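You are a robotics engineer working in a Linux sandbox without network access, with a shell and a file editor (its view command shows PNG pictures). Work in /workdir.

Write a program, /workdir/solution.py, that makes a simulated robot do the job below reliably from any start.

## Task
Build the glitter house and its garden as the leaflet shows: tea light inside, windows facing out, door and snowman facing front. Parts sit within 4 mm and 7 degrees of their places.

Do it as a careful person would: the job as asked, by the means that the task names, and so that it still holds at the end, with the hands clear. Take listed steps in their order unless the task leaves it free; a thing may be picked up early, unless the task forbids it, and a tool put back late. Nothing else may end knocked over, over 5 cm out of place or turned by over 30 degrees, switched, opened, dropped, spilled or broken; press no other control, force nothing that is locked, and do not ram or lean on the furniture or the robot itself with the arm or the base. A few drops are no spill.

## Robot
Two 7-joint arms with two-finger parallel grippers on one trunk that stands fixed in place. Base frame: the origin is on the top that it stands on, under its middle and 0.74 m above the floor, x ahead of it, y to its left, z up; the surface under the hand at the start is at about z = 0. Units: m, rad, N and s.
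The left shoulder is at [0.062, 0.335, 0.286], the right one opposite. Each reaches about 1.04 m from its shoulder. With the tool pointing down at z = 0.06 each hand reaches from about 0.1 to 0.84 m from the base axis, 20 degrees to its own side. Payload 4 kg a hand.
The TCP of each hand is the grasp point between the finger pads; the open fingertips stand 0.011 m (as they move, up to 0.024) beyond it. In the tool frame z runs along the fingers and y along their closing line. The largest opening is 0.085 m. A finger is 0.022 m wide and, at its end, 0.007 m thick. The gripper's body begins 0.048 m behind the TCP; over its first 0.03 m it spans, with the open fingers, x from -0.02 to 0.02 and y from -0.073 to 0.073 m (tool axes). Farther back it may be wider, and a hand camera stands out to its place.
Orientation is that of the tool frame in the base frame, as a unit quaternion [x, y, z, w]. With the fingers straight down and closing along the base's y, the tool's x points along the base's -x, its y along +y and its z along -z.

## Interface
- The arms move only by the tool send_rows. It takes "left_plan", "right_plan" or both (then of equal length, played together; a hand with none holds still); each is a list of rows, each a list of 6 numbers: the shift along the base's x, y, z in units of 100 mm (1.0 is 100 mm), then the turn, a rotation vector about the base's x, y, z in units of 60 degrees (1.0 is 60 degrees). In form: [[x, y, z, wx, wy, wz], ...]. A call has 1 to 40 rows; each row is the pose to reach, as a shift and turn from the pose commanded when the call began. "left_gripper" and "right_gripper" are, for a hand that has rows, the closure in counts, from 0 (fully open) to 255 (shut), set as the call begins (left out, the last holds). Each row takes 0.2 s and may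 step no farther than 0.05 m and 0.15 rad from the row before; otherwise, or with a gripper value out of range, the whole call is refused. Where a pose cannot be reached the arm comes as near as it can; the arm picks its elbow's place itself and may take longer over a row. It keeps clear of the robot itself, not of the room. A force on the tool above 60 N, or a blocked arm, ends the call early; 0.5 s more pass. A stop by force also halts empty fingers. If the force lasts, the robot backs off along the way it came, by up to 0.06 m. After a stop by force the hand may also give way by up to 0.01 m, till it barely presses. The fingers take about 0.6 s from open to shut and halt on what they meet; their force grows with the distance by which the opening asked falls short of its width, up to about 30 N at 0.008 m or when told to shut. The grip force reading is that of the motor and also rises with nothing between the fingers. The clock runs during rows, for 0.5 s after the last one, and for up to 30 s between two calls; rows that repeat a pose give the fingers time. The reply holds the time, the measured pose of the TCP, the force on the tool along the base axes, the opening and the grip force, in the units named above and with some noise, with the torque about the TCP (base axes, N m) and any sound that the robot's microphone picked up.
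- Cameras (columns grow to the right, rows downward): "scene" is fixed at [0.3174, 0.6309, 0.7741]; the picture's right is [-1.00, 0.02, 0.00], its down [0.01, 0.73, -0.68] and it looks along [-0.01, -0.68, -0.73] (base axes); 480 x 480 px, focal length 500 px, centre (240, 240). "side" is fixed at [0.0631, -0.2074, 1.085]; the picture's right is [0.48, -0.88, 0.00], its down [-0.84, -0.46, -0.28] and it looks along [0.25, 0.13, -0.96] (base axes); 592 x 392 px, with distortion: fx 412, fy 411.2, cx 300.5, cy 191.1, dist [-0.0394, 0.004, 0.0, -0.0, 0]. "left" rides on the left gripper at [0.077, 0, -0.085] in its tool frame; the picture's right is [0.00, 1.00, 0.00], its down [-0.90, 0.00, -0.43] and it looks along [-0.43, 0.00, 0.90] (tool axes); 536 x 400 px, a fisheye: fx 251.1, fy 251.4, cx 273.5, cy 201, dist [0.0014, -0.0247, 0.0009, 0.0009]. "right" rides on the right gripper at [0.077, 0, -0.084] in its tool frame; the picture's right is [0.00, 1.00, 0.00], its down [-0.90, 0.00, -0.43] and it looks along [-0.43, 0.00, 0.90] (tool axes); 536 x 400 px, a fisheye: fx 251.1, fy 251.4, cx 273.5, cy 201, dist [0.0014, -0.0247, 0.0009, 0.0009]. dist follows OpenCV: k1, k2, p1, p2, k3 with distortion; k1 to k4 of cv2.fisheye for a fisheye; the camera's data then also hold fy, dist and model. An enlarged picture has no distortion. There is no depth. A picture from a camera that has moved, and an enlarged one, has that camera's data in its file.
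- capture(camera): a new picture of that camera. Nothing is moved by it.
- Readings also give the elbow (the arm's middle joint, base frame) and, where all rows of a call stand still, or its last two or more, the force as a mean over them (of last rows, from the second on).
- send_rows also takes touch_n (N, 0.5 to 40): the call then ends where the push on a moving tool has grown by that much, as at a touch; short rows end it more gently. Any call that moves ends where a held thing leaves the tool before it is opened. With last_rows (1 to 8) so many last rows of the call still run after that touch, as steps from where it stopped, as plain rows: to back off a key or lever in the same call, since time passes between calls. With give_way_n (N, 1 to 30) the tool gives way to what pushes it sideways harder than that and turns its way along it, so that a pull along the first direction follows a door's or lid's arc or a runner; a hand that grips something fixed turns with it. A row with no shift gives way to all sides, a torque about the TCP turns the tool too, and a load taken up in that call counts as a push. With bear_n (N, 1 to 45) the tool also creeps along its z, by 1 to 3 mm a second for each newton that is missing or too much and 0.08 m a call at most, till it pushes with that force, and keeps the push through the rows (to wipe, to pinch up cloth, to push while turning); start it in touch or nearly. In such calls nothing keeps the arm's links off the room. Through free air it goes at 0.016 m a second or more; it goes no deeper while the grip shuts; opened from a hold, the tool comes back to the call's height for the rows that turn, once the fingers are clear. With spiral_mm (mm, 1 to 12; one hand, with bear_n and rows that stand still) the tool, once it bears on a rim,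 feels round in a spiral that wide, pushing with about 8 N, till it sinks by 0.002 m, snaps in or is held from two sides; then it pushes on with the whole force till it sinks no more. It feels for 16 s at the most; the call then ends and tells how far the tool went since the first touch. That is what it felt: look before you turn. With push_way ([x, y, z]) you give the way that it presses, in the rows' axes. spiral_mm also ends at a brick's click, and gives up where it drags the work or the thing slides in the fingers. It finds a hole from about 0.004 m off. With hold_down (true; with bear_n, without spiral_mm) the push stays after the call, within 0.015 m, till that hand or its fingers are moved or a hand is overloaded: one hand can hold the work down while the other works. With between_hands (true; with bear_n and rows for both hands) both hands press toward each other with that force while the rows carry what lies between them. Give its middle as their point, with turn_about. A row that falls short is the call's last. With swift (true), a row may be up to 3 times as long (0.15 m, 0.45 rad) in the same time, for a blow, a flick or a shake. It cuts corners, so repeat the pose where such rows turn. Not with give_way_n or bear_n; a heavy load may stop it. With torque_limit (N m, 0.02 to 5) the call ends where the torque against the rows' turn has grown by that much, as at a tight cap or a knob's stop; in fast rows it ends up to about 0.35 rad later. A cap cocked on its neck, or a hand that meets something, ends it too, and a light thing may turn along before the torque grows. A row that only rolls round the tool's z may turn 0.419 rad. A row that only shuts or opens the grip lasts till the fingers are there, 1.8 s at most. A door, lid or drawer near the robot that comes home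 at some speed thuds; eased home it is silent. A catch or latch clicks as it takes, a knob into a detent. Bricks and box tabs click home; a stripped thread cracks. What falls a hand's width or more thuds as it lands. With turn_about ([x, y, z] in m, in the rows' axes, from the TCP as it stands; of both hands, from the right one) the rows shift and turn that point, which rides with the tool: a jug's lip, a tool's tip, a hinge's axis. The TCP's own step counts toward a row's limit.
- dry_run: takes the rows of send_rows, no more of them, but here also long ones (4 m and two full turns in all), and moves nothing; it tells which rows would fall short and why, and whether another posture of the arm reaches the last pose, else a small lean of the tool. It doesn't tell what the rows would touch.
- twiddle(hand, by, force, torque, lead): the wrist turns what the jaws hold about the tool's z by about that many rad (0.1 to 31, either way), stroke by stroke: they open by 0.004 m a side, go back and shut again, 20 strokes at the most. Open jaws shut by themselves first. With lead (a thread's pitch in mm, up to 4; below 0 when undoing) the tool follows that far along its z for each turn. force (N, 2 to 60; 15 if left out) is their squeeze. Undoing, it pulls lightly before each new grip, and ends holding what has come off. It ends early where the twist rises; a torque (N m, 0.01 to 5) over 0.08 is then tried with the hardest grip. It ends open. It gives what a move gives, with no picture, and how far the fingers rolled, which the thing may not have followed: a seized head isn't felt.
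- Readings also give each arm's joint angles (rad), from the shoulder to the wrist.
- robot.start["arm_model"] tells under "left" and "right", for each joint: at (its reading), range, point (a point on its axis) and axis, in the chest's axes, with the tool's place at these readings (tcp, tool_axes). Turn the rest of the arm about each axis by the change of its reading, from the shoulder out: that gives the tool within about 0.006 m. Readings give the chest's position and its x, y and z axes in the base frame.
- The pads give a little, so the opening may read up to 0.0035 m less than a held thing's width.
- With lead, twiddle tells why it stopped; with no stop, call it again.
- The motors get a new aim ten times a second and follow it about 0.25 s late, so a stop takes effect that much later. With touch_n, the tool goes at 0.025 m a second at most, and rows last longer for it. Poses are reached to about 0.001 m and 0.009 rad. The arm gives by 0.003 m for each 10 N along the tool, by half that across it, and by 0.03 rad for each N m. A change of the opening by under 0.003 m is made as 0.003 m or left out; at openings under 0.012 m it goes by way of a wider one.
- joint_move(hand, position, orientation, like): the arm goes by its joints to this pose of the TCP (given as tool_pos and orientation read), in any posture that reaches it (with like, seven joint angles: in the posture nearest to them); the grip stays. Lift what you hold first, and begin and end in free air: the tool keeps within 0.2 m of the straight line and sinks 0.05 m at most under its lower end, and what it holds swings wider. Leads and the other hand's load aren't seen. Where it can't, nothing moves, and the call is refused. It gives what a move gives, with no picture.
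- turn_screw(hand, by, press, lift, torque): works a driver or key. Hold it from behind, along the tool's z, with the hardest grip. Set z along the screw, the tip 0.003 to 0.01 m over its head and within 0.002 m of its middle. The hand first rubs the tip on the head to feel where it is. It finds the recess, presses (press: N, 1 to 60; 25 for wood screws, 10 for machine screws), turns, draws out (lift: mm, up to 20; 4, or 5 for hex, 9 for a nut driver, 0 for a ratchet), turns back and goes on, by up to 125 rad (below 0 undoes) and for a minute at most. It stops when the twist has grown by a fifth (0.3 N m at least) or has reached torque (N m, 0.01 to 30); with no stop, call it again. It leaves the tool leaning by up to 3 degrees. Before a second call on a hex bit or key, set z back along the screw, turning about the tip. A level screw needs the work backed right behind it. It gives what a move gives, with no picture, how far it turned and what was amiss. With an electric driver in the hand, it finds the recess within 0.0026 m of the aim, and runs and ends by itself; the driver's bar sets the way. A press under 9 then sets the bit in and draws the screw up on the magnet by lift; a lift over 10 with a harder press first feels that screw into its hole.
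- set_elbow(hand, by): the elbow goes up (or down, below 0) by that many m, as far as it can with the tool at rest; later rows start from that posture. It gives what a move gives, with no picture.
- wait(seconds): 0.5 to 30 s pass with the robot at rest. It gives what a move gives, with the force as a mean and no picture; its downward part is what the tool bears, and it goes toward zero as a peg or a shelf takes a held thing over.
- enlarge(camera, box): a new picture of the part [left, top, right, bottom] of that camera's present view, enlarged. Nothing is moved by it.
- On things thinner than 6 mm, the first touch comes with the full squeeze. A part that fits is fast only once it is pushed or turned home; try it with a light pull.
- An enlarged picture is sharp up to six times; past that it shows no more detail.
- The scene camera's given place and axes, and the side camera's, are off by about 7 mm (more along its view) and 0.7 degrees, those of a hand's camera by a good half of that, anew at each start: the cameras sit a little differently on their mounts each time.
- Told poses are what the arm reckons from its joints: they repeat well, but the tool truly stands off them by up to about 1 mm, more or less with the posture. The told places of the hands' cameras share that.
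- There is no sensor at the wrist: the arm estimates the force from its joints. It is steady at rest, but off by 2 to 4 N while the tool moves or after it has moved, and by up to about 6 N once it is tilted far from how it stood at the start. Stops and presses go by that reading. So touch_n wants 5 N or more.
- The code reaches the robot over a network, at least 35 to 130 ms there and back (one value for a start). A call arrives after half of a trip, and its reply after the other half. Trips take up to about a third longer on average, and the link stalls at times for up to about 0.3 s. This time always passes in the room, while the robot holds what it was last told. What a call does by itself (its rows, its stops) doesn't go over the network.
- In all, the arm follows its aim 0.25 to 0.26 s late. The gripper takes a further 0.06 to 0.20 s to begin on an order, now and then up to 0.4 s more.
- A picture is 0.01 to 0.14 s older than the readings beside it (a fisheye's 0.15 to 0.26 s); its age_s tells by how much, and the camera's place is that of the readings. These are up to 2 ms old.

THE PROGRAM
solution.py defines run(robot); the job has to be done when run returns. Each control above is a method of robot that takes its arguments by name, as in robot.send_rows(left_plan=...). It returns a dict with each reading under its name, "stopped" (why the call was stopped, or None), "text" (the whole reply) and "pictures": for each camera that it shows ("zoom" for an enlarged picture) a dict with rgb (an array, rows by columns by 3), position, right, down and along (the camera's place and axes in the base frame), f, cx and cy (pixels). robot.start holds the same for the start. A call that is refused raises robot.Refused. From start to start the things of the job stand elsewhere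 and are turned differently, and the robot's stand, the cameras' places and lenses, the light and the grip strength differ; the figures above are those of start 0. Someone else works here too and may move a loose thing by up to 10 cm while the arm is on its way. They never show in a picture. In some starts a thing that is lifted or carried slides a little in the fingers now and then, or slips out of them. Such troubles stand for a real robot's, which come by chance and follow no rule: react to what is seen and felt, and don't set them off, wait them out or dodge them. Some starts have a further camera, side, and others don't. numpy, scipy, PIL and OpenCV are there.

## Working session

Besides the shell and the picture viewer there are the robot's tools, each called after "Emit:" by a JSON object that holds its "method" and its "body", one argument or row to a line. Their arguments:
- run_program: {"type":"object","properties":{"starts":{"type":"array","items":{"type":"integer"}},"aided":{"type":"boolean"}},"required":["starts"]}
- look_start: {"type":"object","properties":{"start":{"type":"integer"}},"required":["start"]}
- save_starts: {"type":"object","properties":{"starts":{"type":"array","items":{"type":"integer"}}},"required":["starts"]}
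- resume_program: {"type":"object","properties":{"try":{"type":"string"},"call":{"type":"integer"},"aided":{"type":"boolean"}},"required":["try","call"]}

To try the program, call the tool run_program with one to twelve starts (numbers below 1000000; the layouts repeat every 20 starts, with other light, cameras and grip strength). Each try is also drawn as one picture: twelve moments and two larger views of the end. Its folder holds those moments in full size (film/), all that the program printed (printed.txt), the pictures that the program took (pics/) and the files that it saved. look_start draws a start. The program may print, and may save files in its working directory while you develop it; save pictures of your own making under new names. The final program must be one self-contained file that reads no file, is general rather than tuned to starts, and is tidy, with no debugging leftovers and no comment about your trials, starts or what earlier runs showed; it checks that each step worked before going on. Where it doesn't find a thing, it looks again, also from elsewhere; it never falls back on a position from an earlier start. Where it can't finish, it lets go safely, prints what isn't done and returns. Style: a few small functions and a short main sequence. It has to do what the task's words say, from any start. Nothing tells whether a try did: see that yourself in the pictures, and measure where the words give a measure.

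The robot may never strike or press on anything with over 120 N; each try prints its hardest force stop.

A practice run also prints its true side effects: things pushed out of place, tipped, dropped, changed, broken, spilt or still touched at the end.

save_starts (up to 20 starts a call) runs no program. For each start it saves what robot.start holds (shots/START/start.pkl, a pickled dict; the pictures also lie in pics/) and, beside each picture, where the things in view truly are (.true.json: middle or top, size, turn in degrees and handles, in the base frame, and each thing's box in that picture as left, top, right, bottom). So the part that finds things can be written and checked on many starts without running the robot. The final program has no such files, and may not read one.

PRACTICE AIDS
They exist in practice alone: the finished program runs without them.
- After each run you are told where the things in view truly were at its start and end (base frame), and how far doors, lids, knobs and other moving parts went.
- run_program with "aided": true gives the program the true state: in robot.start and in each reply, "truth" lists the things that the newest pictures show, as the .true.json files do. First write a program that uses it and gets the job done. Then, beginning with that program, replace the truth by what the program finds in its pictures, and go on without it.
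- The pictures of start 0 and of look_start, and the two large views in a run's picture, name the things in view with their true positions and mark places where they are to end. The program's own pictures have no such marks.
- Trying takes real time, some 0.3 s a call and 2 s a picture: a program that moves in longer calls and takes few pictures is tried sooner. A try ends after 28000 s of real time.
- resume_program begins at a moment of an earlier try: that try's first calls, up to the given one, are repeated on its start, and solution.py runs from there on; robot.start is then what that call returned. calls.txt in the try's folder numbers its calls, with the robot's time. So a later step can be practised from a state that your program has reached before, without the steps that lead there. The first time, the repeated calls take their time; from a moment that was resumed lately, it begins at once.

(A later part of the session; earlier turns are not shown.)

```bash
cd /workdir; cat src/d_robot.py src/e_routes.py src/f_finding.py
```

```text
# ---------------------------------------------------------------- the robot

DOWN = pose(pitch=180)
UPPER_ARM, FOREARM, WRIST, OPEN = 420.0, 314.0, 310.0, 85.6
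ELBOW_UP = [-0.17, 0.2, 0, 1.55, 0, 1.4, -1.4]  # joint angles, rad


@lru_cache(None)
def hand_shape(gap):
    inner, tip, knuckle = gap / 2, fingertip(gap), 62 + gap * 0.155

    def level(z, half_width, y0, y1):
        return box((-half_width, half_width), (y0, y1), (z,))

    finger = [np.vstack([level(tip, 11, inner, inner + 7), level(tip - 6.5, 11.5, inner, inner + 12.5),
                         level(tip - 39, 12.5, inner, inner + 12.5)]),
              np.vstack([level(tip - 39, 19, inner + 1, inner + 18), level(tip - 46, 19, inner, inner + 31), level(-60, 19, 5, 25)]),
              np.vstack([level(tip - 46, 14, inner + 10, inner + 31), level(gap * 0.3 - 60, 14, knuckle - 15, knuckle),
                         level(-92, 14, 20, knuckle), level(-110, 14, 20, 40)])]
    body = [np.vstack([level(-48, 19, -20, 20), level(-97, 32, -38, 38)]), lathe([(39, -97), (39, -135), (47, -160), (47, -350)], 12),
            box((-56, -30), (-16, 16), (-121, -82)), box((30, 88), (-15, 15), (-125, -89)), box((30, 82), (-46, 46), (-172, -133))]
    return Shape([(ROBOT, p) for p in finger + [f * (1, -1, 1) for f in finger] + body], 14)


def pads_shape(gap):
    """The finger pads as their own camera sees them."""
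    tip = fingertip(gap)
    pad = np.array([(x, y, z) for x, y in ((-11, 0), (9, 0), (11, 1.2), (11, 7.5), (-11, 7.5)) for z in (-37.5, 0)])
    finger = [(BLACK, pad), (ROBOT, box((-12, 12), (7, 14), (-45, -5))), (ROBOT, box((-19, 19), (-1, 20), (-70, -35)))]
    return Shape([(colour, (p + (0, gap / 2, tip)) * (1, side, 1)) for colour, p in finger for side in (1, -1)], 1.5)


@lru_cache(None)
def trunk():
    columns = [lathe([(48, 0), (48, 200), (55, 290), (40, 345)], 16, (60, y)) for y in (-331, 331)]
    mast = [lathe([(45, 0), (45, 90)], 12), box((-130, 60), (-28, 28), (90, 135)), box((-130, 25), (-22, 22), (135, 700))]
    return [Thing("trunk", Shape([(ROBOT, p)], 5)) for p in columns + mast]


def tool_pose(x, y, z, yaw, pitch):
    """At yaw 0 the hand's camera looks away from the robot; pitch lifts its gaze."""
    return pose(x, y, z, yaw, -pitch) @ DOWN


class Arm:
    """One arm with its gripper and camera."""

    def __init__(self, robot, side):
        self.robot, self.side, self.sign = robot, side, 1 if side == "left" else -1
        self.shoulder = np.add(robot.start["chest position"], robot.start["arm_model"][side]["point"][1]) * 1000
        self.read(robot.start)
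        self.lens = robot.start["pictures"][side]
        self.mount = inv(self.T) @ camera_pose(self.lens)
        self.correction, self.white, self.width = np.eye(4), np.full(3, 200.0), OPEN
        self.home = tool_pose(450, 400 * self.sign, 330, -90 * self.sign, 0)

    def read(self, reply):
        position, turn, gap, elbow = (np.array(reply[f"{self.side}_{k}"]) for k in ("tool_pos", "orientation", "finger_gap", "elbow"))
        self.T = frame(position * 1000, Rotation.from_quat(turn).as_matrix())
        self.gap, self.elbow = float(np.clip(gap * 1000, 0, OPEN)), elbow * 1000
        return reply["stopped"]

    def call(self, control, **arguments):
        try:
            return getattr(self.robot, control)(**arguments)
        except self.robot.Refused as refusal:
            raise Trouble(f"{control} was refused: {refusal}") from refusal

    def links(self, T, elbow):
        return Shape([(ROBOT, rod(moved(T, -WRIST * UP), elbow, 48)), (ROBOT, rod(elbow, self.shoulder, 55))], 30)

    def parts(self):
        return [Thing("hand", hand_shape(round(self.gap)), self.T), Thing("links", self.links(self.T, self.elbow))]

    def waypoint(self, T):
        """Position, lean and yaw of a pose, and the twist of the wrist there. The yaw never wraps within the wrist's range."""
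        lean = unit(np.cross(-UP, T[:3, 2]))[:2] * angle(-UP, T[:3, 2])
        x, y, _ = T[:3, 1] @ nudge(np.r_[0, 0, 0, lean, 0])[:3, :3]
        ahead, left, _ = moved(T, -WRIST * UP) - self.shoulder
        neutral = np.degrees(np.arctan2(left, ahead)) + 180
        twist = (np.degrees(np.arctan2(-x, y)) - neutral + 180) % 360 - 180
        return np.r_[T[:3, 3], lean, neutral + twist], twist

    def raised_elbow(self, T):
        to_wrist = moved(T, -WRIST * UP) - self.shoulder
        along = min(UPPER_ARM, (UPPER_ARM ** 2 - FOREARM ** 2 + to_wrist @ to_wrist) / (2 * norm(to_wrist)))
        up = unit(UP - unit(to_wrist) * unit(to_wrist)[2])
        return self.shoulder + unit(to_wrist) * along + up * np.sqrt(max(0, UPPER_ARM ** 2 - along ** 2))

    def strain(self, T):
        """How near a pose is to the limits of the arm, which lie at 1."""
        wrist = moved(T, -WRIST * UP)
        bend = angle(unit(wrist - self.raised_elbow(T)), T[:3, 2])
        return max(abs(self.waypoint(T)[1]) / 155, bend / 112, abs(norm(wrist - self.shoulder) - 480) / 228)

    def effort(self, T):
        strain = self.strain(T)
        return (max(0, strain - 0.6) * 12) ** 2 + norm(T[:2, 3] - self.home[:2, 3]) / 150 if strain < 1 else np.inf

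    def line(self, start, goal, step=46):
        """Poses from start (left out) to goal, a row apart."""
        a, b = self.waypoint(start)[0], self.waypoint(goal)[0]
        count = int(max(norm((b - a)[:3]) / step, (1.6 * norm((b - a)[3:5]) + abs(b - a)[5]) / 8.2)) + 1
        return [nudge(np.r_[w[:5], 0]) @ pose(yaw=w[5]) @ DOWN for w in np.linspace(a, b, count + 1)[1:]]

    def rows(self, poses):
        rows, turn = [], np.zeros(3)
        for T in poses:
            short = Rotation.from_matrix(T[:3, :3] @ self.T[:3, :3].T).as_rotvec()
            turn = min(short, short - 2 * np.pi * unit(short), key=lambda way: norm(way - turn))
            rows.append([*((T[:3, 3] - self.T[:3, 3]) / 100).tolist(), *(turn * 3 / np.pi).tolist()])
        return rows

    def reaches(self, poses):
        rows = self.rows(poses)[::-1][::len(poses) // 40 + 1][::-1]
        try:
            return "fall short" not in self.call("dry_run", **{f"{self.side}_plan": rows})["text"]
        except Trouble:
            return False

    def follow(self, poses, gap=None, **options):
        """Moves through the poses and rests at the last. Returns why it stopped early, if it did."""
        poses = [*poses, poses[-1]]
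        if gap is not None:
            options[f"{self.side}_gripper"] = int(np.clip(round(255 * (1 - gap / OPEN)), 0, 255))
        while poses:
            count = next((k for k, T in enumerate(poses) if k == 40 or turn_between(self.T, T) > 170), len(poses))
            stopped = self.read(self.call("send_rows", **{f"{self.side}_plan": self.rows(poses[:count])}, **options))
            if stopped:
                return stopped
            if norm(self.T[:3, 3] - poses[count - 1][:3, 3]) > 8 or turn_between(self.T, poses[count - 1]) > 4:
                return "the arm fell short"
            poses = poses[count:]
        return None

    def go(self, poses, gap=None):
        stopped = self.follow(poses, gap)
        if stopped:
            raise Trouble(stopped)

    def glide(self, goal, step=12):
        self.go(self.line(self.T, goal, step))

    def fingers(self, gap):
        self.go([self.T] * 3, gap)

    def holds(self, part):
        """Shuts the fingers as hard as the part can bear, and tells whether they halt on it."""
        asked = max(0, self.width - part.squeeze)
        self.follow([self.T] * 3, asked)
        return self.gap > asked + 1.2

    def reset_posture(self):
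        position, turn = self.home[:3, 3] / 1000, Rotation.from_matrix(self.home[:3, :3]).as_quat()
        self.read(self.call("joint_move", hand=self.side, position=position.tolist(), orientation=turn.tolist(), like=ELBOW_UP))

    def camera(self):
        return self.T @ self.mount

    def picture(self, point, radius):
        """An enlarged picture of what lies within the radius of a point."""
        x, y, z = moved(inv(self.camera()), point)
        half = np.clip(np.arctan2(radius, norm((x, y, z))) * self.lens["f"], 16, 130)
        centre = unit(np.array([x, y])) * np.arctan2(np.hypot(x, y), z) * self.lens["f"] + (self.lens["cx"], self.lens["cy"])
        centre = np.clip(centre, half, np.array(self.lens["rgb"].shape[1::-1]) - half)
        return self.call("enlarge", camera=self.side, box=[int(v) for v in (*centre - half, *centre + half)])["pictures"]["zoom"]

    def locate_camera(self):
        """Finds where the camera truly sits on the hand, by the open fingers."""
        view, pads = View(self.picture(self.T[:3, 3], 50), self), Thing("pads", pads_shape(self.gap), self.T)
        balance_white(self, [view])
        refine([view], [(pads, np.zeros(6))], [], (12, 8, 4, 2, 1, 0.6), [([view], (6, 6, 6, 0, 0, 0))])
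        self.correction = inv(view.told) @ view.local


# ---------------------------------------------------------------- finding ways

CRUISE, MARGIN, BACK_OFF = 175.0, 20.0, 60.0


def best_first(options, *penalties):
    """The options, given as (cost, option), by rising cost; the slow penalties are added only where they matter."""
    queue = sorted((cost, k, 0, option) for k, (cost, option) in enumerate(options))
    while queue and queue[0][0] < np.inf:
        cost, k, stage, option = heapq.heappop(queue)
        if stage == len(penalties):
            yield option
        else:
            heapq.heappush(queue, (cost + penalties[stage](option), k, stage + 1, option))


class Hand:
    """An arm's hand at some opening, with what it holds (a shape and its pose in the hand), among obstacles."""

    def __init__(self, arm, gap, obstacles, load=None):
        self.arm, self.obstacles = arm, [(t.shape, inv(t.T)) for t in obstacles]
        self.bodies = [(hand_shape(round(gap)), np.eye(4))] + [load] * bool(load)

    def clearance(self, T, limit=MARGIN):
        limit = min(limit, self.lowest(T))
        for (body, local), (shape, back) in itertools.product(self.bodies, self.obstacles):
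            there, small = back @ T @ local, shape.radius < min(100, body.radius)
            limit = body.distance(shape, inv(there), limit) if small else shape.distance(body, there, limit)
        return limit

    def lowest(self, T):
        return min(moved(T @ local, body.outline)[:, 2].min() for body, local in self.bodies)

    def passes(self, poses, margin):
        return all(self.arm.strain(T) < 1.05 for T in poses) and all(self.clearance(T, margin) >= margin for T in poses)

    def ways_out(self, T, height=CRUISE):
        """Poses at a height that can be reached straight from T, without coming closer to anything."""
        rise, margin = height - self.lowest(T), min(8, self.clearance(T) - 0.7)
        if rise < 1:
            yield T
            return
        back = -T[:3, 2]
        for way in (back, UP, back + UP, *(2 * UP + pose(yaw=yaw)[:3, 0] for yaw in range(0, 360, 45))):
            goal = shifted(T, way / max(way[2], 0.4) * rise)
            if self.passes(self.arm.line(T, goal, 10), margin):
                yield goal

    def retreat(self, T):
        """The direction in which to back away from T."""
        way = (next(self.ways_out(T), shifted(T, UP)) - T)[:3, 3]
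        return unit(way) if way.any() else -T[:3, 2]

    def routes(self, start, goal):
        """Ways from start to goal: out of the tight place, across, and in. A load goes no higher than it has to."""
        rng, line = np.random.default_rng(0), self.arm.line
        for height in (60, 90, 130, CRUISE) if len(self.bodies) > 1 else (CRUISE,):
            outs, ins = (list(itertools.islice(self.ways_out(T, height), 2)) for T in (start, goal))
            for attempt in range((40 if height == CRUISE else 1) * bool(outs and ins)):
                a, b = outs[attempt // 2 % len(outs)], ins[attempt % len(ins)]
                across = line(a, b, 25 if height < CRUISE else 46)
                if attempt >= 4:
                    via = shifted(across[rng.integers(len(across))], rng.uniform((-60, -120, 0), (160, 120, 100)))
                    across = line(a, via) + line(via, b)
                if self.passes([a, *across], min(self.clearance(a), self.clearance(b)) - 1 if height == CRUISE else MARGIN):
                    yield line(start, a, 22) + across + line(b, goal, 22)

    def approach(self, T):
        """A route to where the hand stands back from T, or None."""
        if next(self.ways_out(T), None) is None:
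            return None
        return next(self.routes(self.arm.T, shifted(T, self.retreat(T) * BACK_OFF)), None)


# ---------------------------------------------------------------- looking for things

TOUR = [(450, 400, 330, 270, 0), (330, 0, 250, 230, 0), (220, 30, 250, 140, 10), (330, 130, 250, 50, 0),
        (190, 200, 300, 35, 30), (330, 470, 300, 110, 0), (240, 330, 320, 190, 15)]
TABLE_TOP = (0, -620), (620, 620)
WOBBLE = np.array([1, 1, 1, 0.2, 0.2, 0.2])  # how far a camera may be off its told pose


class Cell:
    """The two arms, and the things that they have found."""

    def __init__(self, robot):
        self.arms = [Arm(robot, "left"), Arm(robot, "right")]
        self.table = Thing("table", Shape([(UNKNOWN, box((-50, 800), (-900, 900), (-20, 0)))]))
        self.base = Thing("base", base_shape())
        self.racks = [Thing("wall rack", rack_shape(WALL_SLOTS)), Thing("tree rack", rack_shape(TREE_SLOTS))]
        for rack in self.racks:
            rack.faint = True
        self.parts = kit(self.base, *self.racks)
        self.scene, self.lost = [], None

    def other(self, arm):
        return self.arms[arm is self.arms[0]]

    def load(self, arm):
        return next((part for part in self.parts if part.carrier is arm), None)

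    def obstacles(self, arm, *but):
        other = self.other(arm)
        return [t for t in self.scene if t.carrier is not arm and t not in but] + trunk() + other.parts() * (other not in but)

    def hand(self, arm, gap=None):
        load = self.load(arm)
        return Hand(arm, gap or arm.gap, self.obstacles(arm), load and (load.shape, load.local))

    def rise(self, arm):
        hand = self.hand(arm)
        arm.glide(next(hand.ways_out(shifted(arm.T, 5 * UP)), shifted(arm.T, UP * (CRUISE - hand.lowest(arm.T)))), 20)

    def travel(self, arm, goal, gap=None):
        """Takes a hand to a pose if there is a clear way, and tells whether there was."""
        if gap and gap > arm.gap + 5 and self.hand(arm, gap).clearance(arm.T, 10) < 10:
            self.rise(arm)
        route = next((r for r in itertools.islice(self.hand(arm, gap).routes(arm.T, goal), 5) if arm.reaches(r)), None)
        if route:
            arm.go(route, gap)
        return bool(route)

    def park(self, *arms):
        """Takes free hands home, the higher one first."""
        def away(arm):
            return self.load(arm) is None and norm(arm.T - arm.home) > 3

        arms = sorted(filter(away, arms), key=lambda arm: -arm.T[2, 3])
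        for arm in arms:
            self.travel(arm, arm.home)
        for arm in arms:
            if away(arm) and not self.travel(arm, arm.home):
                self.rise(arm)
            if away(arm) or norm(arm.elbow - arm.raised_elbow(arm.home)) > 70:
                arm.reset_posture()

    def view(self, arm, point, radius):
        return View(arm.picture(point, radius), arm, [p for a in self.arms for p in a.parts()] + trunk())

    def tour(self):
        """Wide views of the whole table."""
        views = []
        for arm in self.arms:
            self.park(self.other(arm))
            for x, y, z, yaw, pitch in TOUR * (self.load(arm) is None):
                if self.travel(arm, tool_pose(x, y * arm.sign, z, yaw * arm.sign, pitch), OPEN):
                    views.append(self.view(arm, moved(arm.camera(), np.array([0, -100, 300])), 400))
        return views

    def face(self, thing, arms, unlike=(), hidden_by=(), axis=None, headroom=0):
        """Takes a free hand to where its camera sees most of a thing, and returns its arm.

        It looks from another side than the cameras at the poses unlike, if it can along a level axis,
        and so that its own fingers leave some headroom over the thing in view.
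        """
        middle, options = thing.middle(), []
        screens = [t for t in self.scene if t.name != thing.name and t.carrier not in self.arms] + [thing, *hidden_by, *trunk()]
        for azimuth, slope, farther in itertools.product(range(0, 360, 20), (20, 38, 52, 63), (0, 100)):
            toward = pose(yaw=azimuth, pitch=slope)[:3, 2]
            eye = middle + toward * (230 + farther + thing.shape.radius)
            seen = np.mean(in_sight(thing, eye, screens, 150)[2])
            amiss = farther / 5 + sum(max(0, 75 - angle(toward, unit(T[:3, 3] - middle))) for T in unlike)
            if axis is not None:
                amiss += (min(angle(unit(toward[:2]), way * unit(axis[:2])) for way in (1, -1)) / 11) ** 2
            for arm, aside in itertools.product([a for a in arms if self.load(a) is None], (0, -25, 25)):
                T = tool_pose(*eye, azimuth + 180 + aside, slope - 33 + headroom * slope / 500) @ frame(-arm.mount[:3, 3])
                way = norm((arm.waypoint(T)[0] - arm.waypoint(arm.T)[0]) / (50, 50, 50, 15, 15, 15))
                awkward = arm.effort(T) + abs(aside) / 3 + abs(slope - 42) / 4
                options.append((-40 * np.log(seen + 0.005) + amiss + way + awkward, (arm, T)))

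        def crowding(option):
            arm, T = option
            if Hand(arm, OPEN, [*self.obstacles(arm), *hidden_by]).clearance(T, 25) < 25:
                return np.inf
            links = arm.links(T, arm.raised_elbow(T))
            return 2 * (15 - min((links.distance(t.shape, t.T, 15) for t in hidden_by), default=15))

        for arm, T in itertools.islice(best_first(options, crowding), 40):
            self.park(self.other(arm))
            if self.travel(arm, T, OPEN):
                return arm
        raise Trouble(f"no place to see the {thing.name} from")

    def look_at(self, thing, margin, unlike=()):
        return self.view(self.face(thing, self.arms, [view.T for view in unlike]), thing.middle(), thing.shape.radius + margin)

    def check(self, thing, views):
        """Fits a thing, and what it sits on, to views; it has to be about where it was thought to be."""
        carrier = [(thing.carrier, (2, 2, 0.5, 0, 0, 1))] if isinstance(thing.carrier, Thing) else []
        free = carrier + [(thing, np.multiply(thing.freedom, 0.15 if carrier else 0.3))]
        if track(views, free, self.scene, [([view], WOBBLE) for view in views[1:]]):
            raise Lost(thing)

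    def spot(self, thing, views, region=TABLE_TOP, ruled_out=(), kind=Evidence):
        """Puts a thing where it fits the views best, and tells how well its colours agree."""
        self.scene += [t for t in (thing, *self.parts) if (t is thing or t.rides_on(thing)) and t not in self.scene]
        evidence = kind(thing, views, self.scene, ruled_out)
        thing.T = search(thing, evidence, *region)[0]
        return evidence.agreement(thing.T)

    def with_riders(self, thing):
        """What to fit so that a thing moves as one with all that sits in it."""
        return [(t, np.zeros(6)) for t in self.scene if t.carrier is thing] + [(thing, thing.freedom)]

    def fit_closely(self, thing, views, kind):
        """Fits a thing to views of it from near its present place, and tells whether its edges and colours are there."""
        place, cameras, fits = thing.middle()[:2], [view.local for view in views], []
        for T in [thing.T, *distinct(search(thing, kind(thing, views, self.scene), place - 14, place + 14), thing.shape)[:3]]:
            thing.T = T
            edges = max(fit(views, self.with_riders(thing), self.scene, (5, 2.5, 1.2, 0.6), [([v], WOBBLE) for v in views]))
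            fits.append((edges, colour_fit(thing, views, self.scene), thing.T))
            for view, camera in zip(views, cameras):
                view.local = camera
        edges, colours, thing.T = max(fits, key=lambda found: found[0] + found[1] / 3)
        shown, whole = (sum(len(visible_edges(view, thing, scene, 800)[0]) for view in views) for scene in (self.scene, [thing]))
        doubt = 0.35 * (1 - shown / (whole + 1)) * (kind is KeenEvidence)  # a shadow can pass for a half hidden thing
        return edges > 0.66 + doubt and colours > 0.15

    def examine(self, thing, kind=Evidence):
        """Tells whether a thing is about where it was spotted, by a close look from two sides."""
        spotted, views = thing.T, []
        for _ in range(2):
            views.append(self.look_at(thing, 22, views))
            found = self.fit_closely(thing, views, kind)
            if not found:
                thing.T = spotted
        return found

    def find(self, thing, views, region=TABLE_TOP):
        """Looks closely at the likeliest places in the views till the thing is found."""
        ruled_out, kind = [], KeenEvidence if thing.rests else Evidence
        for _ in range(3):
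            self.spot(thing, views, region, ruled_out, kind)
            if self.examine(thing, kind):
                thing.settle()
                return True
            ruled_out.append(thing.middle())
        return False

    def find_again(self, thing):
        """Looks for a thing in what it sat in, round its last place, and then all over the table."""
        for arm in filter(self.load, self.arms):
            self.travel(arm, arm.home)
        if isinstance(thing.carrier, Thing):
            self.find_again(thing.carrier)
            if self.examine(thing):
                return thing.settle()
        thing.put(thing.T)
        first = self.look_at(thing, 140)
        near = thing.middle()[:2] - 140, thing.middle()[:2] + 140
        if not self.find(thing, [first, self.look_at(thing, 140, [first])], near) and not self.find(thing, self.tour()):
            raise Trouble(f"the {thing.name} is nowhere to be seen")

    def calibrate(self, views):
        """Finds the base, and by it each camera's white and how it is truly turned on the hand."""
        groups = [(arm, [view for view in views if view.arm is arm]) for arm in self.arms]
        cameras = [(own, (0, 0, 0, 0.5, 0.5, 0.5)) for _, own in groups]
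        self.spot(self.base, views)
        for windows in ((12, 8, 4, 2), (2, 1, 0.6)):
            share, = refine(views, [(self.base, (20, 20, 0, 0, 0, 5))], self.scene, windows, cameras)
        if share < 0.5:
            return False
        for arm, own in groups:
            balance_white(arm, own, self.base)
            arm.correction = inv(own[0].told) @ own[0].local
        return True

    def mark(self, thing, views, region=TABLE_TOP):
        """Notes roughly where a thing stands that is only to be kept clear of."""
        if self.spot(thing, views, region) < 0.25:
            self.scene.remove(thing)
        else:
            refine(views, [(thing, (30, 40, 0, 0, 0, 12))], self.scene, (40, 20, 10, 5))

    def find_base(self):
        """Tours the table till the base is found, and returns the views."""
        for _ in range(2):
            views, self.scene = self.tour(), []
            for arm in self.arms:
                balance_white(arm, [view for view in views if view.arm is arm])
            leaflet, tray = Thing("leaflet", leaflet_shape()), Thing("tray", tray_shape())
            self.mark(leaflet, views)
            if self.calibrate(views):
                self.mark(tray, views, ((0, -850), (620, 850)))
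                tray.shape = Shape([(UNKNOWN, box((-141, 141), (-123, 123), (0, 70)))], 10)
                wall = pose(max(self.base.T[0, 3] + 350, leaflet.T[0, 3] + 228))
                self.scene.append(Thing("room wall", Shape([(CREAM, box((0, 50), (-900, 900), (0, 700)))]), wall))
                return views
        raise Trouble("the base is nowhere to be seen")

    def survey(self):
        for arm in self.arms:
            arm.locate_camera()
            arm.glide(shifted(arm.T, UP * (330 - arm.T[2, 3])), 46)
            arm.reset_posture()
        views = self.find_base()
        for rack in reversed(self.racks):
            if self.spot(rack, views) < 0.12:
                self.find_again(rack)
            refine(views, self.with_riders(rack), self.scene, (8, 4, 2, 1))
        loose = sorted((part for part in self.parts if part.carrier is None), key=lambda part: -part.shape.radius)
        for part in loose:
            self.spot(part, views)
        for part in loose:
            if not self.examine(part):
                self.find_again(part)
```

```bash
cd /workdir; cat src/b_models.py; ls runs | tail -8; cat dev/build.py
```

```text
# ---------------------------------------------------------------- the kit

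WHITE, CREAM, BEIGE, RED, BRICK, GREEN, TEAL, BLACK, AMBER, ORANGE, BROWN, WOOD, RACK, SLOT, ROBOT, UNKNOWN = range(16)

BASE_TOP, SLOT_FLOOR, RACK_TOP, RACK_SLOT_FLOOR, NOSE_HEIGHT = 20.0, 7.0, 16.5, 6.0, 7.8
BOARDS = ("base", "wall rack", "tree rack")
WALL_SLOTS = [(-50, y, 90.6, 3.6) for y in (92, 40, -20, -75)] + [(62, y, 60.6, 3.6) for y in (40, 92)]
TREE_SLOTS = [(-68, y, 26.6, 3.6) for y in (-85, -29, 27, 83)] + [(88, -75, 10.6, 10.6)]
GABLE = [(-45, 0), (45, 0), (45, 74), (0, 119), (-45, 74)]


def cavities(slots, floor, top, colours):
    """The chamfers and shafts of slots, which are given by their middles and sizes."""
    def cavity(x, y, dx, dy, *levels):
        return np.vstack([box((x - dx / 2 - wider, x + dx / 2 + wider), (y - dy / 2 - wider, y + dy / 2 + wider), (z,))
                          for wider, z in levels])

    return ([(colours[0], cavity(*slot, (0, top - 1.2), (1.2, top))) for slot in slots]
            + [(colours[1], cavity(*slot, (0, floor), (0, top - 1.2))) for slot in slots])


def rack_shape(slots):
    return Shape([(RACK, box((-110, 110), (-110, 110), (0, RACK_TOP)))], 5, cavities(slots, RACK_SLOT_FLOOR, RACK_TOP, (RACK, BROWN)))


def leaflet_shape():
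    return Shape([(CREAM, np.array([(x, y, z) for x in (-212, 212) for y, z in ((0, 0), (148, 257), (200, 0))]))], 10)


def tray_shape():
    sides = [box((-135, 135), (112, 115), (0, 52)), box((132, 135), (-115, 115), (0, 52))]
    return Shape([(CREAM, p) for side in sides for p in (side, side * (-1, -1, 1))]
                 + [(CREAM, box((-132, 132), (-112, 112), (0, 4))), (RED, lathe([(80, 4), (70, 35), (30, 55)], 24))], 8)


def base_shape():
    slots = [(0, -2, 90.6, 3.6), (0, 66, 90.6, 3.6), (-42.5, 32, 3.6, 60.6), (42.5, 32, 3.6, 60.6),
             (-100, 40, 26.6, 3.6), (-100, 40, 3.6, 26.6), (100, 34, 26.6, 3.6), (100, 34, 3.6, 26.6),
             (-78, -70, 90.6, 3.6), (78, -70, 90.6, 3.6), (-72, -30, 8.6, 8.6), (68, -28, 10.6, 10.6)]
    stones = [(BEIGE, lathe([(8, 20), (8, 20.3)], 10, at)) for at in ((3, -18), (-3, -36), (3, -54), (-3, -72))]
    ring = WHITE, lathe([(23.1, 20), (23.1, 25.8)], 24, (0, 32))
    shape = Shape([(WHITE, box((-140, 140), (-85, 85), (0, BASE_TOP))), ring, *stones], 5,
                  cavities(slots, SLOT_FLOOR, BASE_TOP, (WHITE, SLOT)))
    shape.edges = shape.edges[shape.edges[:, 2] > BASE_TOP - 1.5]  # the sides take on the table's colour, which blurs the lower edges
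    return shape


def painted(colour, xs, zs, layer):
    return colour, box(xs, (-1.5 - 0.02 * layer, -1.48 - 0.02 * layer), zs)


def wall_shape(outline, windows, extras=()):
    panes = [painted(colour, (x - 9 + rim, x + 9 - rim), (z - 11 + rim, z + 11 - rim), 1 + rim / 2)
             for x, z in windows for colour, rim in ((CREAM, 0), (AMBER, 2))]
    return Shape([(CREAM, plate(outline, (-1.48, 1.48))), (RED, plate(outline, (-1.5, -1.48))), (BEIGE, plate(outline, (1.48, 1.5))),
                  *panes, *extras], 3)


def door_wall_shape():
    door = [painted(CREAM, (-12, 12), (13, 55), 1), painted(GREEN, (-10, 10), (15, 53), 2)]
    canopy = WHITE, box((-15, 15), (-9.5, -1.5), (57, 60))
    return wall_shape(GABLE, [(-29.5, 42), (29.5, 42), (0, 86)], [*door, canopy])


def tree_shape(colour, slot_from_top):
    tiers = [(0, 13, 22, 13), (22, 29, 48, 17), (48, 24, 51.7, 22.3), (51.7, 22.3, 74, 12), (74, 18, 102, 5.5)]
    pieces = []
    for z0, w0, z1, w1 in tiers:
        if (z0 > 50) == slot_from_top:
            half = plate([(1.8, z0), (w0, z0), (w1, z1), (1.8, z1)])
            pieces += [half, mirrored(half)]
        else:
            pieces.append(plate([(-w0, z0), (w0, z0), (w1, z1), (-w1, z1)]))
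    return Shape([(colour, p) for p in pieces], 3)


def fence_shape():
    pickets = [plate([(x - 4, 18), (x + 4, 18), (x + 4, 42.8), (x, 47.8), (x - 4, 42.8)]) for x in np.linspace(-41, 41, 7)]
    rails = [box((-45, 45), (-1.5, 1.5), zs) for zs in ((0, 18), (31, 37))]
    return Shape([(BROWN, p) for p in pickets + rails], 3)


def roof_shape():
    slope = plate([(0, 51.5), (51.5, 0), (52, 0), (52, 4), (0, 56)], (-44, 44))
    ribs = [plate([(0, 45.5), (45.5, 0), (51.5, 0), (0, 51.5)], ys) for ys in ((-42, -39), (39, 42))]
    halves = [(WHITE, p) for half in [slope] + ribs for p in (half, mirrored(half))]
    return Shape(halves + [(BRICK, plate([(12, 44), (30, 26), (30, 78), (12, 78)], (-1, 17))),
                           (WHITE, box((11.2, 30.8), (-1.8, 17.8), (78, 80.6)))], 3)


def lamp_shape():
    def square(*levels):
        return np.vstack([box((-h, h), (-h, h), (z,)) for h, z in levels])
    return Shape([(BLACK, square((4.8, 0), (4.8, 26))), (BLACK, lathe([(2.8, 26), (2.8, 66.7)], 12)),
                  (AMBER, square((7.8, 66.7), (7.8, 84))), (BLACK, square((9.8, 84), (1.6, 93.2)))], 2)


def tea_light_shape():
    return Shape([(CREAM, lathe([(18.3, 0), (19, 0.7), (19, 17.3), (18.3, 18)], 24)),
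                  (AMBER, lathe([(2.5, 18), (4.5, 23), (3.8, 29), (1, 37)], 10))], 2)


def body_shape():
    return Shape([(WOOD, lathe([(3, 0), (4, 1), (4, 12.5)], 12)), (WOOD, lathe([(2.5, 40), (2.5, 47), (1.6, 49)], 12)),
                  (CREAM, lathe([(9.5, 12.5), (13.8, 17.5), (15, 25.3), (13.8, 31.5), (9.2, 37.7)])),
                  (RED, lathe([(10.3, 37.7), (9.5, 40)]))], 1.6)


def head_shape():
    return Shape([(CREAM, lathe([(7, 0), (10, 3.5), (11, 8.8), (10.3, 13.3), (7.5, 17)])),
                  (BLACK, lathe([(12, 17), (12, 18.5)])), (BLACK, lathe([(7.5, 18.5), (7.5, 29.8)])),
                  (ORANGE, moved(pose(z=NOSE_HEIGHT, roll=90), lathe([(2, 10.3), (0.2, 17.3)], 8)))], 1.4)


Grip = namedtuple("Grip", "T width cost dip", defaults=[0])
DIP = 1.3  # how much farther than planned the hand goes in, to be sure of a thin edge


def fingertip(gap):
    """How far the fingers reach beyond the TCP."""
    return 24.5 - 57.15 + np.sqrt(57.15 ** 2 - (gap / 2 - 6) ** 2)


def pinches(width, lowest, across=(0,), leans=range(-45, 46, 15), spins=(0,), at=(0, 0), cost=0):
    """Poses of the hand on an upright part, with the pads reaching down to the lowest level."""
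    grips = []
    for x, lean, spin, flip in itertools.product(across, leans, spins, (0, 180)):
        pad = pose(x, 0, lowest + 11 * (abs(np.sin(np.radians(lean))) + np.cos(np.radians(lean))), pitch=180 + lean)
        hand = pose(*at, yaw=spin) @ pad @ pose(z=11 - fingertip(width), yaw=flip)
        grips.append(Grip(hand, width, cost + (lean / 15) ** 2 + abs(x) / 6))
    return grips


def edge_pinches(width, middle, closing, depth=1.5, sides=(0, 180)):
    """Poses of the hand on a part that lies on its face, with the fingertips down to a depth past its middle plane."""
    return [Grip(pose(yaw=side) @ pose(*middle, roll=-90) @ pose(z=depth - DIP - fingertip(width), yaw=closing + flip), width, 0, DIP)
            for side in sides for flip in (0, 180)]


def waist_pinches(width, levels, depth):
    """Poses of the hand all round a part that rolls, with the fingertips down to a depth past its axis."""
    return [Grip(pose(z=level, yaw=spin, pitch=lean) @ pose(z=depth - fingertip(width), yaw=flip), width, 2 + k + abs(spin) / 5)
            for k, level in enumerate(levels)
            for lean, spin, flip in itertools.product(range(0, 360, 15), (0, -20, 20, -35, 35), (0, 180))]


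def chance_pinches(part):
    """Poses of the hand, from about above, on any two opposite faces or corners of a part as it lies."""
    rng, shape, down, grips = np.random.default_rng(0), part.shape, -part.T[2, :3], []
    for k in range(6000):
        point = shape.cloud[rng.integers(len(shape.cloud))]
        closing = np.eye(3)[k % 3] if k % 2 else shape.faces[rng.integers(len(shape.faces)), 3:]
        along, lean, depth = unit(down - closing * (down @ closing)), rng.choice([0, 0, -20, 20, -40, 40]), rng.choice([1.5, 3, 6, 12])
        if abs(down @ closing) > 0.6:
            continue
        tips = frame(point, np.column_stack([np.cross(closing, along), closing, along])) @ pose(pitch=lean) @ pose(z=depth)
        points = moved(inv(tips), shape.cloud)
        between, inner = (points[(np.abs(points[:, 0]) < 11 - rim) & (points[:, 2] < -0.8 * rim)] for rim in (0, 3))
        if not len(inner) or not 2.5 < np.ptp(between[:, 1]) < min(np.ptp(inner[:, 1]) + 1, OPEN - PLAY):
            continue
        low, high = between[:, 1].min(), between[:, 1].max()
        first, second = (between[np.abs(between[:, 1] - side) < 0.6].mean(0) for side in (low, high))
        if angle(unit(second - first), (0, 1, 0)) < 15 or high - low < 5:
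            width, lever = round(high - low), norm((moved(inv(tips), shape.middle) - first)[::2])
            grips += [Grip(inv(part.level()) @ tips @ pose(0, (low + high) / 2, -fingertip(width) - DIP, flip), width,
                           10 + lever / 3 + abs(lean) / 10 + 30 / (1 - first[2]), DIP) for flip in (0, 180)]
    return grips[:1200]


def circling(rim):
    """A way down past a rim at some height over the seat, in narrowing circles, so that the part finds its slot."""
    return [pose(z=rim + 0.8 - 3.6 * share, yaw=60 * k) @ pose(2 - 1.1 * share, yaw=-60 * k)
            for k, share in enumerate(np.linspace(0, 1, 24))]


def hooking():
    """The roof's way down: its back rib first draws the back gable upright, as the gables may lean apart."""
    return [pose(0, y, 50 + z, roll=roll) @ pose(z=-50) for y, z, roll in ((3.5, 12, -5), (3.5, 4, -5), (-2.5, 4, -5), (-2.5, 1, 0))]


class Part(Thing):
    """A piece of the kit: where it sits on its support, by which turns it may sit there, and how it can be gripped.

    rests lists how it may lie about: the tilt of its axis, and by how much it may be rolled about that.
    Spare grips serve only to pick it up, to be gripped anew.
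    squeeze is how far the fingers are asked to shut beyond its width: little for what a hard grip would crush.
    """

    def __init__(self, name, shape, support, seat, grips, turns=(0,), rests=((90, 0), (-90, 0), (0, 0)), rack=None, slot=np.eye(4)):
        super().__init__(name, shape, slot, rack)
        self.support, self.seats, self.grips, self.rests = support, [seat @ pose(yaw=turn) for turn in turns], grips, rests
        self.round, self.rack, self.rack_slots = len(turns) > 4, rack, [slot, slot @ pose(yaw=180)] * bool(rack)
        self.rolls, self.spare_grips, self.squeeze, self.watched_from = rests[1][0] in range(80, 91), [], np.inf, []
        self.freedom, self.pauses, self.way_in, self.slack = (4, 4, 4, 5, 5, 0 if self.rolls else 6), [18], circling(13), (4.5, 7)

    def slots(self):
        return [self.rack.T @ slot for slot in self.rack_slots] + [self.support.T @ seat for seat in self.seats]

    def level(self):
        """The turn about its own axis that makes a grip close level on a round part, however it lies."""
        return pose(yaw=np.degrees(np.arctan2(self.T[2, 1], self.T[2, 0])) * self.rolls)

    def straightened(self):
        """Its pose, less a slight lean: gripped at that lean, it would jam in its slot."""
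        return pose(*self.T[:3, 3], yaw_of(self.T)) if angle(self.T[:3, 2], UP) < 4 else self.T

    def sits_in(self, support, seat):
        goal = support.T @ seat
        turn = angle(self.T[:3, 2], goal[:3, 2]) if self.round else turn_between(self.T, goal)
        return norm(self.middle() - moved(goal, self.shape.middle)) < self.slack[0] and turn < self.slack[1]

    def settle(self):
        """Lets it ride on what it now sits in, and tells whether that is its support."""
        places = [(self.support, seat) for seat in self.seats] + [(self.rack, slot) for slot in self.rack_slots]
        self.carrier, self.local = next((place for place in places if self.sits_in(*place)), (None, self.T))
        return self.carrier is self.support


def kit(base, wall_rack, tree_rack):
    """The parts in the leaflet's order."""
    hands, around, one_way = ("left", "right"), range(0, 360, 30), range(0, 61, 15)
    side, along_fence = [(-30, 0), (30, 0), (30, 72), (-30, 72)], (0, -14, 14, -27, 27, -36, 36)

    def racked(name, shape, seat, grips, rack, slot, turns=(0,), support=base):
        return Part(name, shape, support, seat, grips, turns, rack=rack, slot=pose(*slot[:2], RACK_SLOT_FLOOR))

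    def slot(x, y, yaw=0):
        return pose(x, y, SLOT_FLOOR, yaw)

    light = Part("tea light", tea_light_shape(), base, pose(0, 32, BASE_TOP),
                 pinches(38, 8.5, (0, 4), one_way, around), around, [(0, 0), (90, 0), (133, 0)])
    gables = [racked("back wall", wall_shape(GABLE, [(-20, 45), (20, 45)]), slot(0, 66, 180), pinches(3, 78),
                     wall_rack, WALL_SLOTS[0]),
              racked("door wall", door_wall_shape(), slot(0, -2), pinches(3, 78), wall_rack, WALL_SLOTS[1])]
    sides = [racked(f"{name} wall", wall_shape(side, [(-14, 45), (14, 45)]), slot(42.5 * sign, 32, 90 * sign),
                    pinches(3, 40, (0, -7, 7)) + pinches(3, 52, (0, -7, 7), cost=6), wall_rack, place)
             for name, sign, place in zip(hands, (-1, 1), WALL_SLOTS[4:])]
    roof = Part("roof", roof_shape(), base, pose(0, 32, 74.5),
                pinches(20, 52, at=(21, 8)) + pinches(20, 60, spins=(0, 90), at=(21, 8), cost=4),
                rests=[(0, 0), (11, 180), (90, 0), (-90, 0), (105, 180), (130, 180)])
    greens = [racked(f"{name} green tree half", tree_shape(GREEN, True), slot(*at), pinches(3, 62), tree_rack, place, (0, 180))
              for name, at, place in zip(hands, ((-100, 40), (100, 34)), TREE_SLOTS)]
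    teals = [racked(f"{name} teal tree half", tree_shape(TEAL, False), np.eye(4), pinches(3, 68, (-16.5, 16.5)), tree_rack, place,
                    (90, -90), green) for name, green, place in zip(hands, greens, TREE_SLOTS[2:])]
    lamp = racked("street lamp", lamp_shape(), slot(68, -28), pinches(20, 58, spins=(0, 90)) + pinches(20, 68, spins=(0, 90), cost=6),
                  tree_rack, TREE_SLOTS[4], (0, 180, 90, -90))
    body = Part("snowman body", body_shape(), base, pose(-72, -30, 8.5),
                pinches(30, 16, (0, 4), one_way, around), around, [(0, 0), (90, 0), (59, 0), (115, 0)])
    head = Part("snowman head", head_shape(), body, pose(z=40), pinches(23, 4, (0, 3, 6), one_way, around)
                + pinches(15, 20, (0, 3), one_way, around, cost=4) + pinches(15, 20, (6,), one_way, around, cost=15),
                rests=[(0, 0), (85, 180)])
    fences = [racked(f"{name} fence", fence_shape(), slot(x, -70), pinches(3, 19, along_fence), wall_rack, place, (0, 180))
              for name, x, place in zip(hands, (-78, 78), WALL_SLOTS[2:])]
    gables[0].spare_grips = edge_pinches(72, (16, 0, 94), 112.5) + edge_pinches(72, (-16, 0, 94), 67.5)  # from a side to the far slope
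    gables[1].spare_grips = gables[0].spare_grips + edge_pinches(30, (0, 0, 58.5), 90, -1.5, [0])
    lamp.spare_grips = edge_pinches(10, (0, 0, 12), 90, 4, range(0, 360, 90))
    roof.spare_grips = [grip._replace(T=pose(yaw=side) @ pose(36, 0, 17.8, 0, 135) @ pose(yaw=90) @ grip.T)
                        for side in (0, 180) for grip in pinches(3, 0, (0, -20, 20))]
    light.way_in, body.way_in, head.way_in, roof.way_in, roof.slack = circling(5.8), circling(11.5), [], hooking(), (3.5, 3)
    light.spare_grips, body.spare_grips = waist_pinches(38, (9, 3, 15), 7), waist_pinches(30, (25,), 8)
    head.spare_grips = waist_pinches(22, (8.8,), 6)
    light.squeeze = 5.5
    for wall in sides:
        wall.spare_grips = edge_pinches(60, (0, 0, 14), 90)
    for half in greens + teals:
        half.spare_grips = edge_pinches(26, (0, 0, 9), 90)
    for teal in teals:
        teal.pauses = [56, 18]
    for fence in fences:
        fence.spare_grips = [grip for x in (-34, -20.5, 20.5, 34) for grip in edge_pinches(46, (x, 0, 23), 0)]
        fence.rack_slots += [slot for gable in gables for slot in gable.rack_slots]
    return [light, *gables, *sides, roof, *greens, *teals, lamp, body, head, *fences]
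028_start144
028_start145
028_start146
028_start147
028_start148
028_start149
028_start150
028_start151
import glob,sys
src=''.join(open(f).read() for f in sorted(glob.glob('/workdir/src/*.py')))
open('/workdir/dev/sol.py','w').write(src)
extra=''.join(open(f).read() for f in sys.argv[2:])
if len(sys.argv)>1: open('/workdir/solution.py','w').write(src+extra)
```

```bash
cd /workdir; cp solution.py /tmp/solution_028.py; cd dev; python3 build.py x hook.py; cd ..; wc -l solution.py; cat dev/snap.py | head -60
```

```text
1894 solution.py
from draw import *
import pickle,glob,functools
class R: start=pickle.load(open('/workdir/shots/0/start.pkl','rb'))
CELL=S.Cell(R)
SHAPES={t.name:t.shape for t in [CELL.base,*CELL.racks,*CELL.parts,CELL.table]}
SHAPES.update({'leaflet':S.leaflet_shape(),'tray':S.Shape([(S.UNKNOWN,S.box((-141,141),(-123,123),(0,70)))],10),'room wall':S.Shape([(S.CREAM,S.box((0,50),(-900,900),(0,700)))])})
@functools.lru_cache(20)
def snaps(run): return pickle.load(open(glob.glob(f'/workdir/runs/{run}/snaps.pkl')[0],'rb'))
class Snap:
    def __init__(s,run,k):
        d=s.d=snaps(run)[k]; s.label=d['label']; s.views=[]; arms={h:S.Arm(R,h) for h in('left','right')}
        for q in d['views']:
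            for a,(T,g,e) in zip(arms.values(),q['state']): a.T,a.gap,a.elbow=T,g,e
            v=S.View.__new__(S.View); v.raw=cv2.imdecode(q['jpg'],1); v.f,v.centre=q['f'],q['centre']
            if 'axes' in q: v.told=arms[q['side']].T; v.mount=S.inv(v.told)@q['told']@S.frame((0,0,0),q['axes']); v.local=q['T']@S.frame((0,0,0),q['axes'])@S.inv(v.mount)
            else: v.told,v.mount,v.local=q['told'],q['mount'],q['local']
            v.size=np.array(v.raw.shape[1::-1])
            v.arm=arms[q['side']]; v.arm.white=q['white']; v.robot_parts=[p for a in arms.values() for p in a.parts()]+S.trunk(); v.state=q['state']; s.views.append(v)
        s.arms=arms; s.by={n:S.Thing(n,SHAPES[n],T) for n,T,c in d['things']}
        for p in CELL.parts:
            if p.name in s.by: s.by[p.name].rests,s.by[p.name].freedom,s.by[p.name].round=p.rests,p.freedom,p.round
        for n,T,c in d['things']:
            if c in s.by: s.by[n].put(T,s.by[c])
        s.scene=list(s.by.values()); s.free=[(s.by[n],sp) for n,sp in d['free']]; s.loose=[([s.views[i] for i in g],sp) for g,sp in d['loose']]; s.windows=d['windows']
    def refine(s): return S.refine(s.views,s.free,s.scene,s.windows,s.loose)
    def show(s,size=760,things=None,crop=None,plain=False): return [overlay(v,[] if plain else things or [t for t,_ in s.free],s.scene,size,crop=crop) for v in s.views]
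def zoom(v,things,scene,point,r,size=500,gamma=0.75):
    c=v.project(np.array(point,float)); k=size/(2*r*v.scale(np.array(point)))
    M=np.array([[-k,0,size/2+k*c[0]],[0,-k,size/2+k*c[1]]]); im=cv2.warpAffine((255*(v.raw/255.)**gamma).astype(np.uint8),M,(size,size),flags=cv2.INTER_CUBIC)
    for t in things:
        for q in S.visible_edges(v,t,scene,4000)[1]: cv2.circle(im,tuple(np.round((M@np.r_[q,1])*16).astype(int).tolist()),20,(0,255,255),-1,cv2.LINE_AA,4)
    return im
if __name__=='__main__':
    ims=[]
    for a in sys.argv[2:]:
        run,k=(sys.argv[1],a) if ':' not in a else a.split(':')
        s=Snap(run,int(k)); print(s.label,np.round(s.refine(),2)); ims+=s.show(760 if len(sys.argv)<4 else 500)
    sheet(ims,2 if len(ims)<3 else 4 if len(ims)>6 or len(ims)==4 else 3)
```

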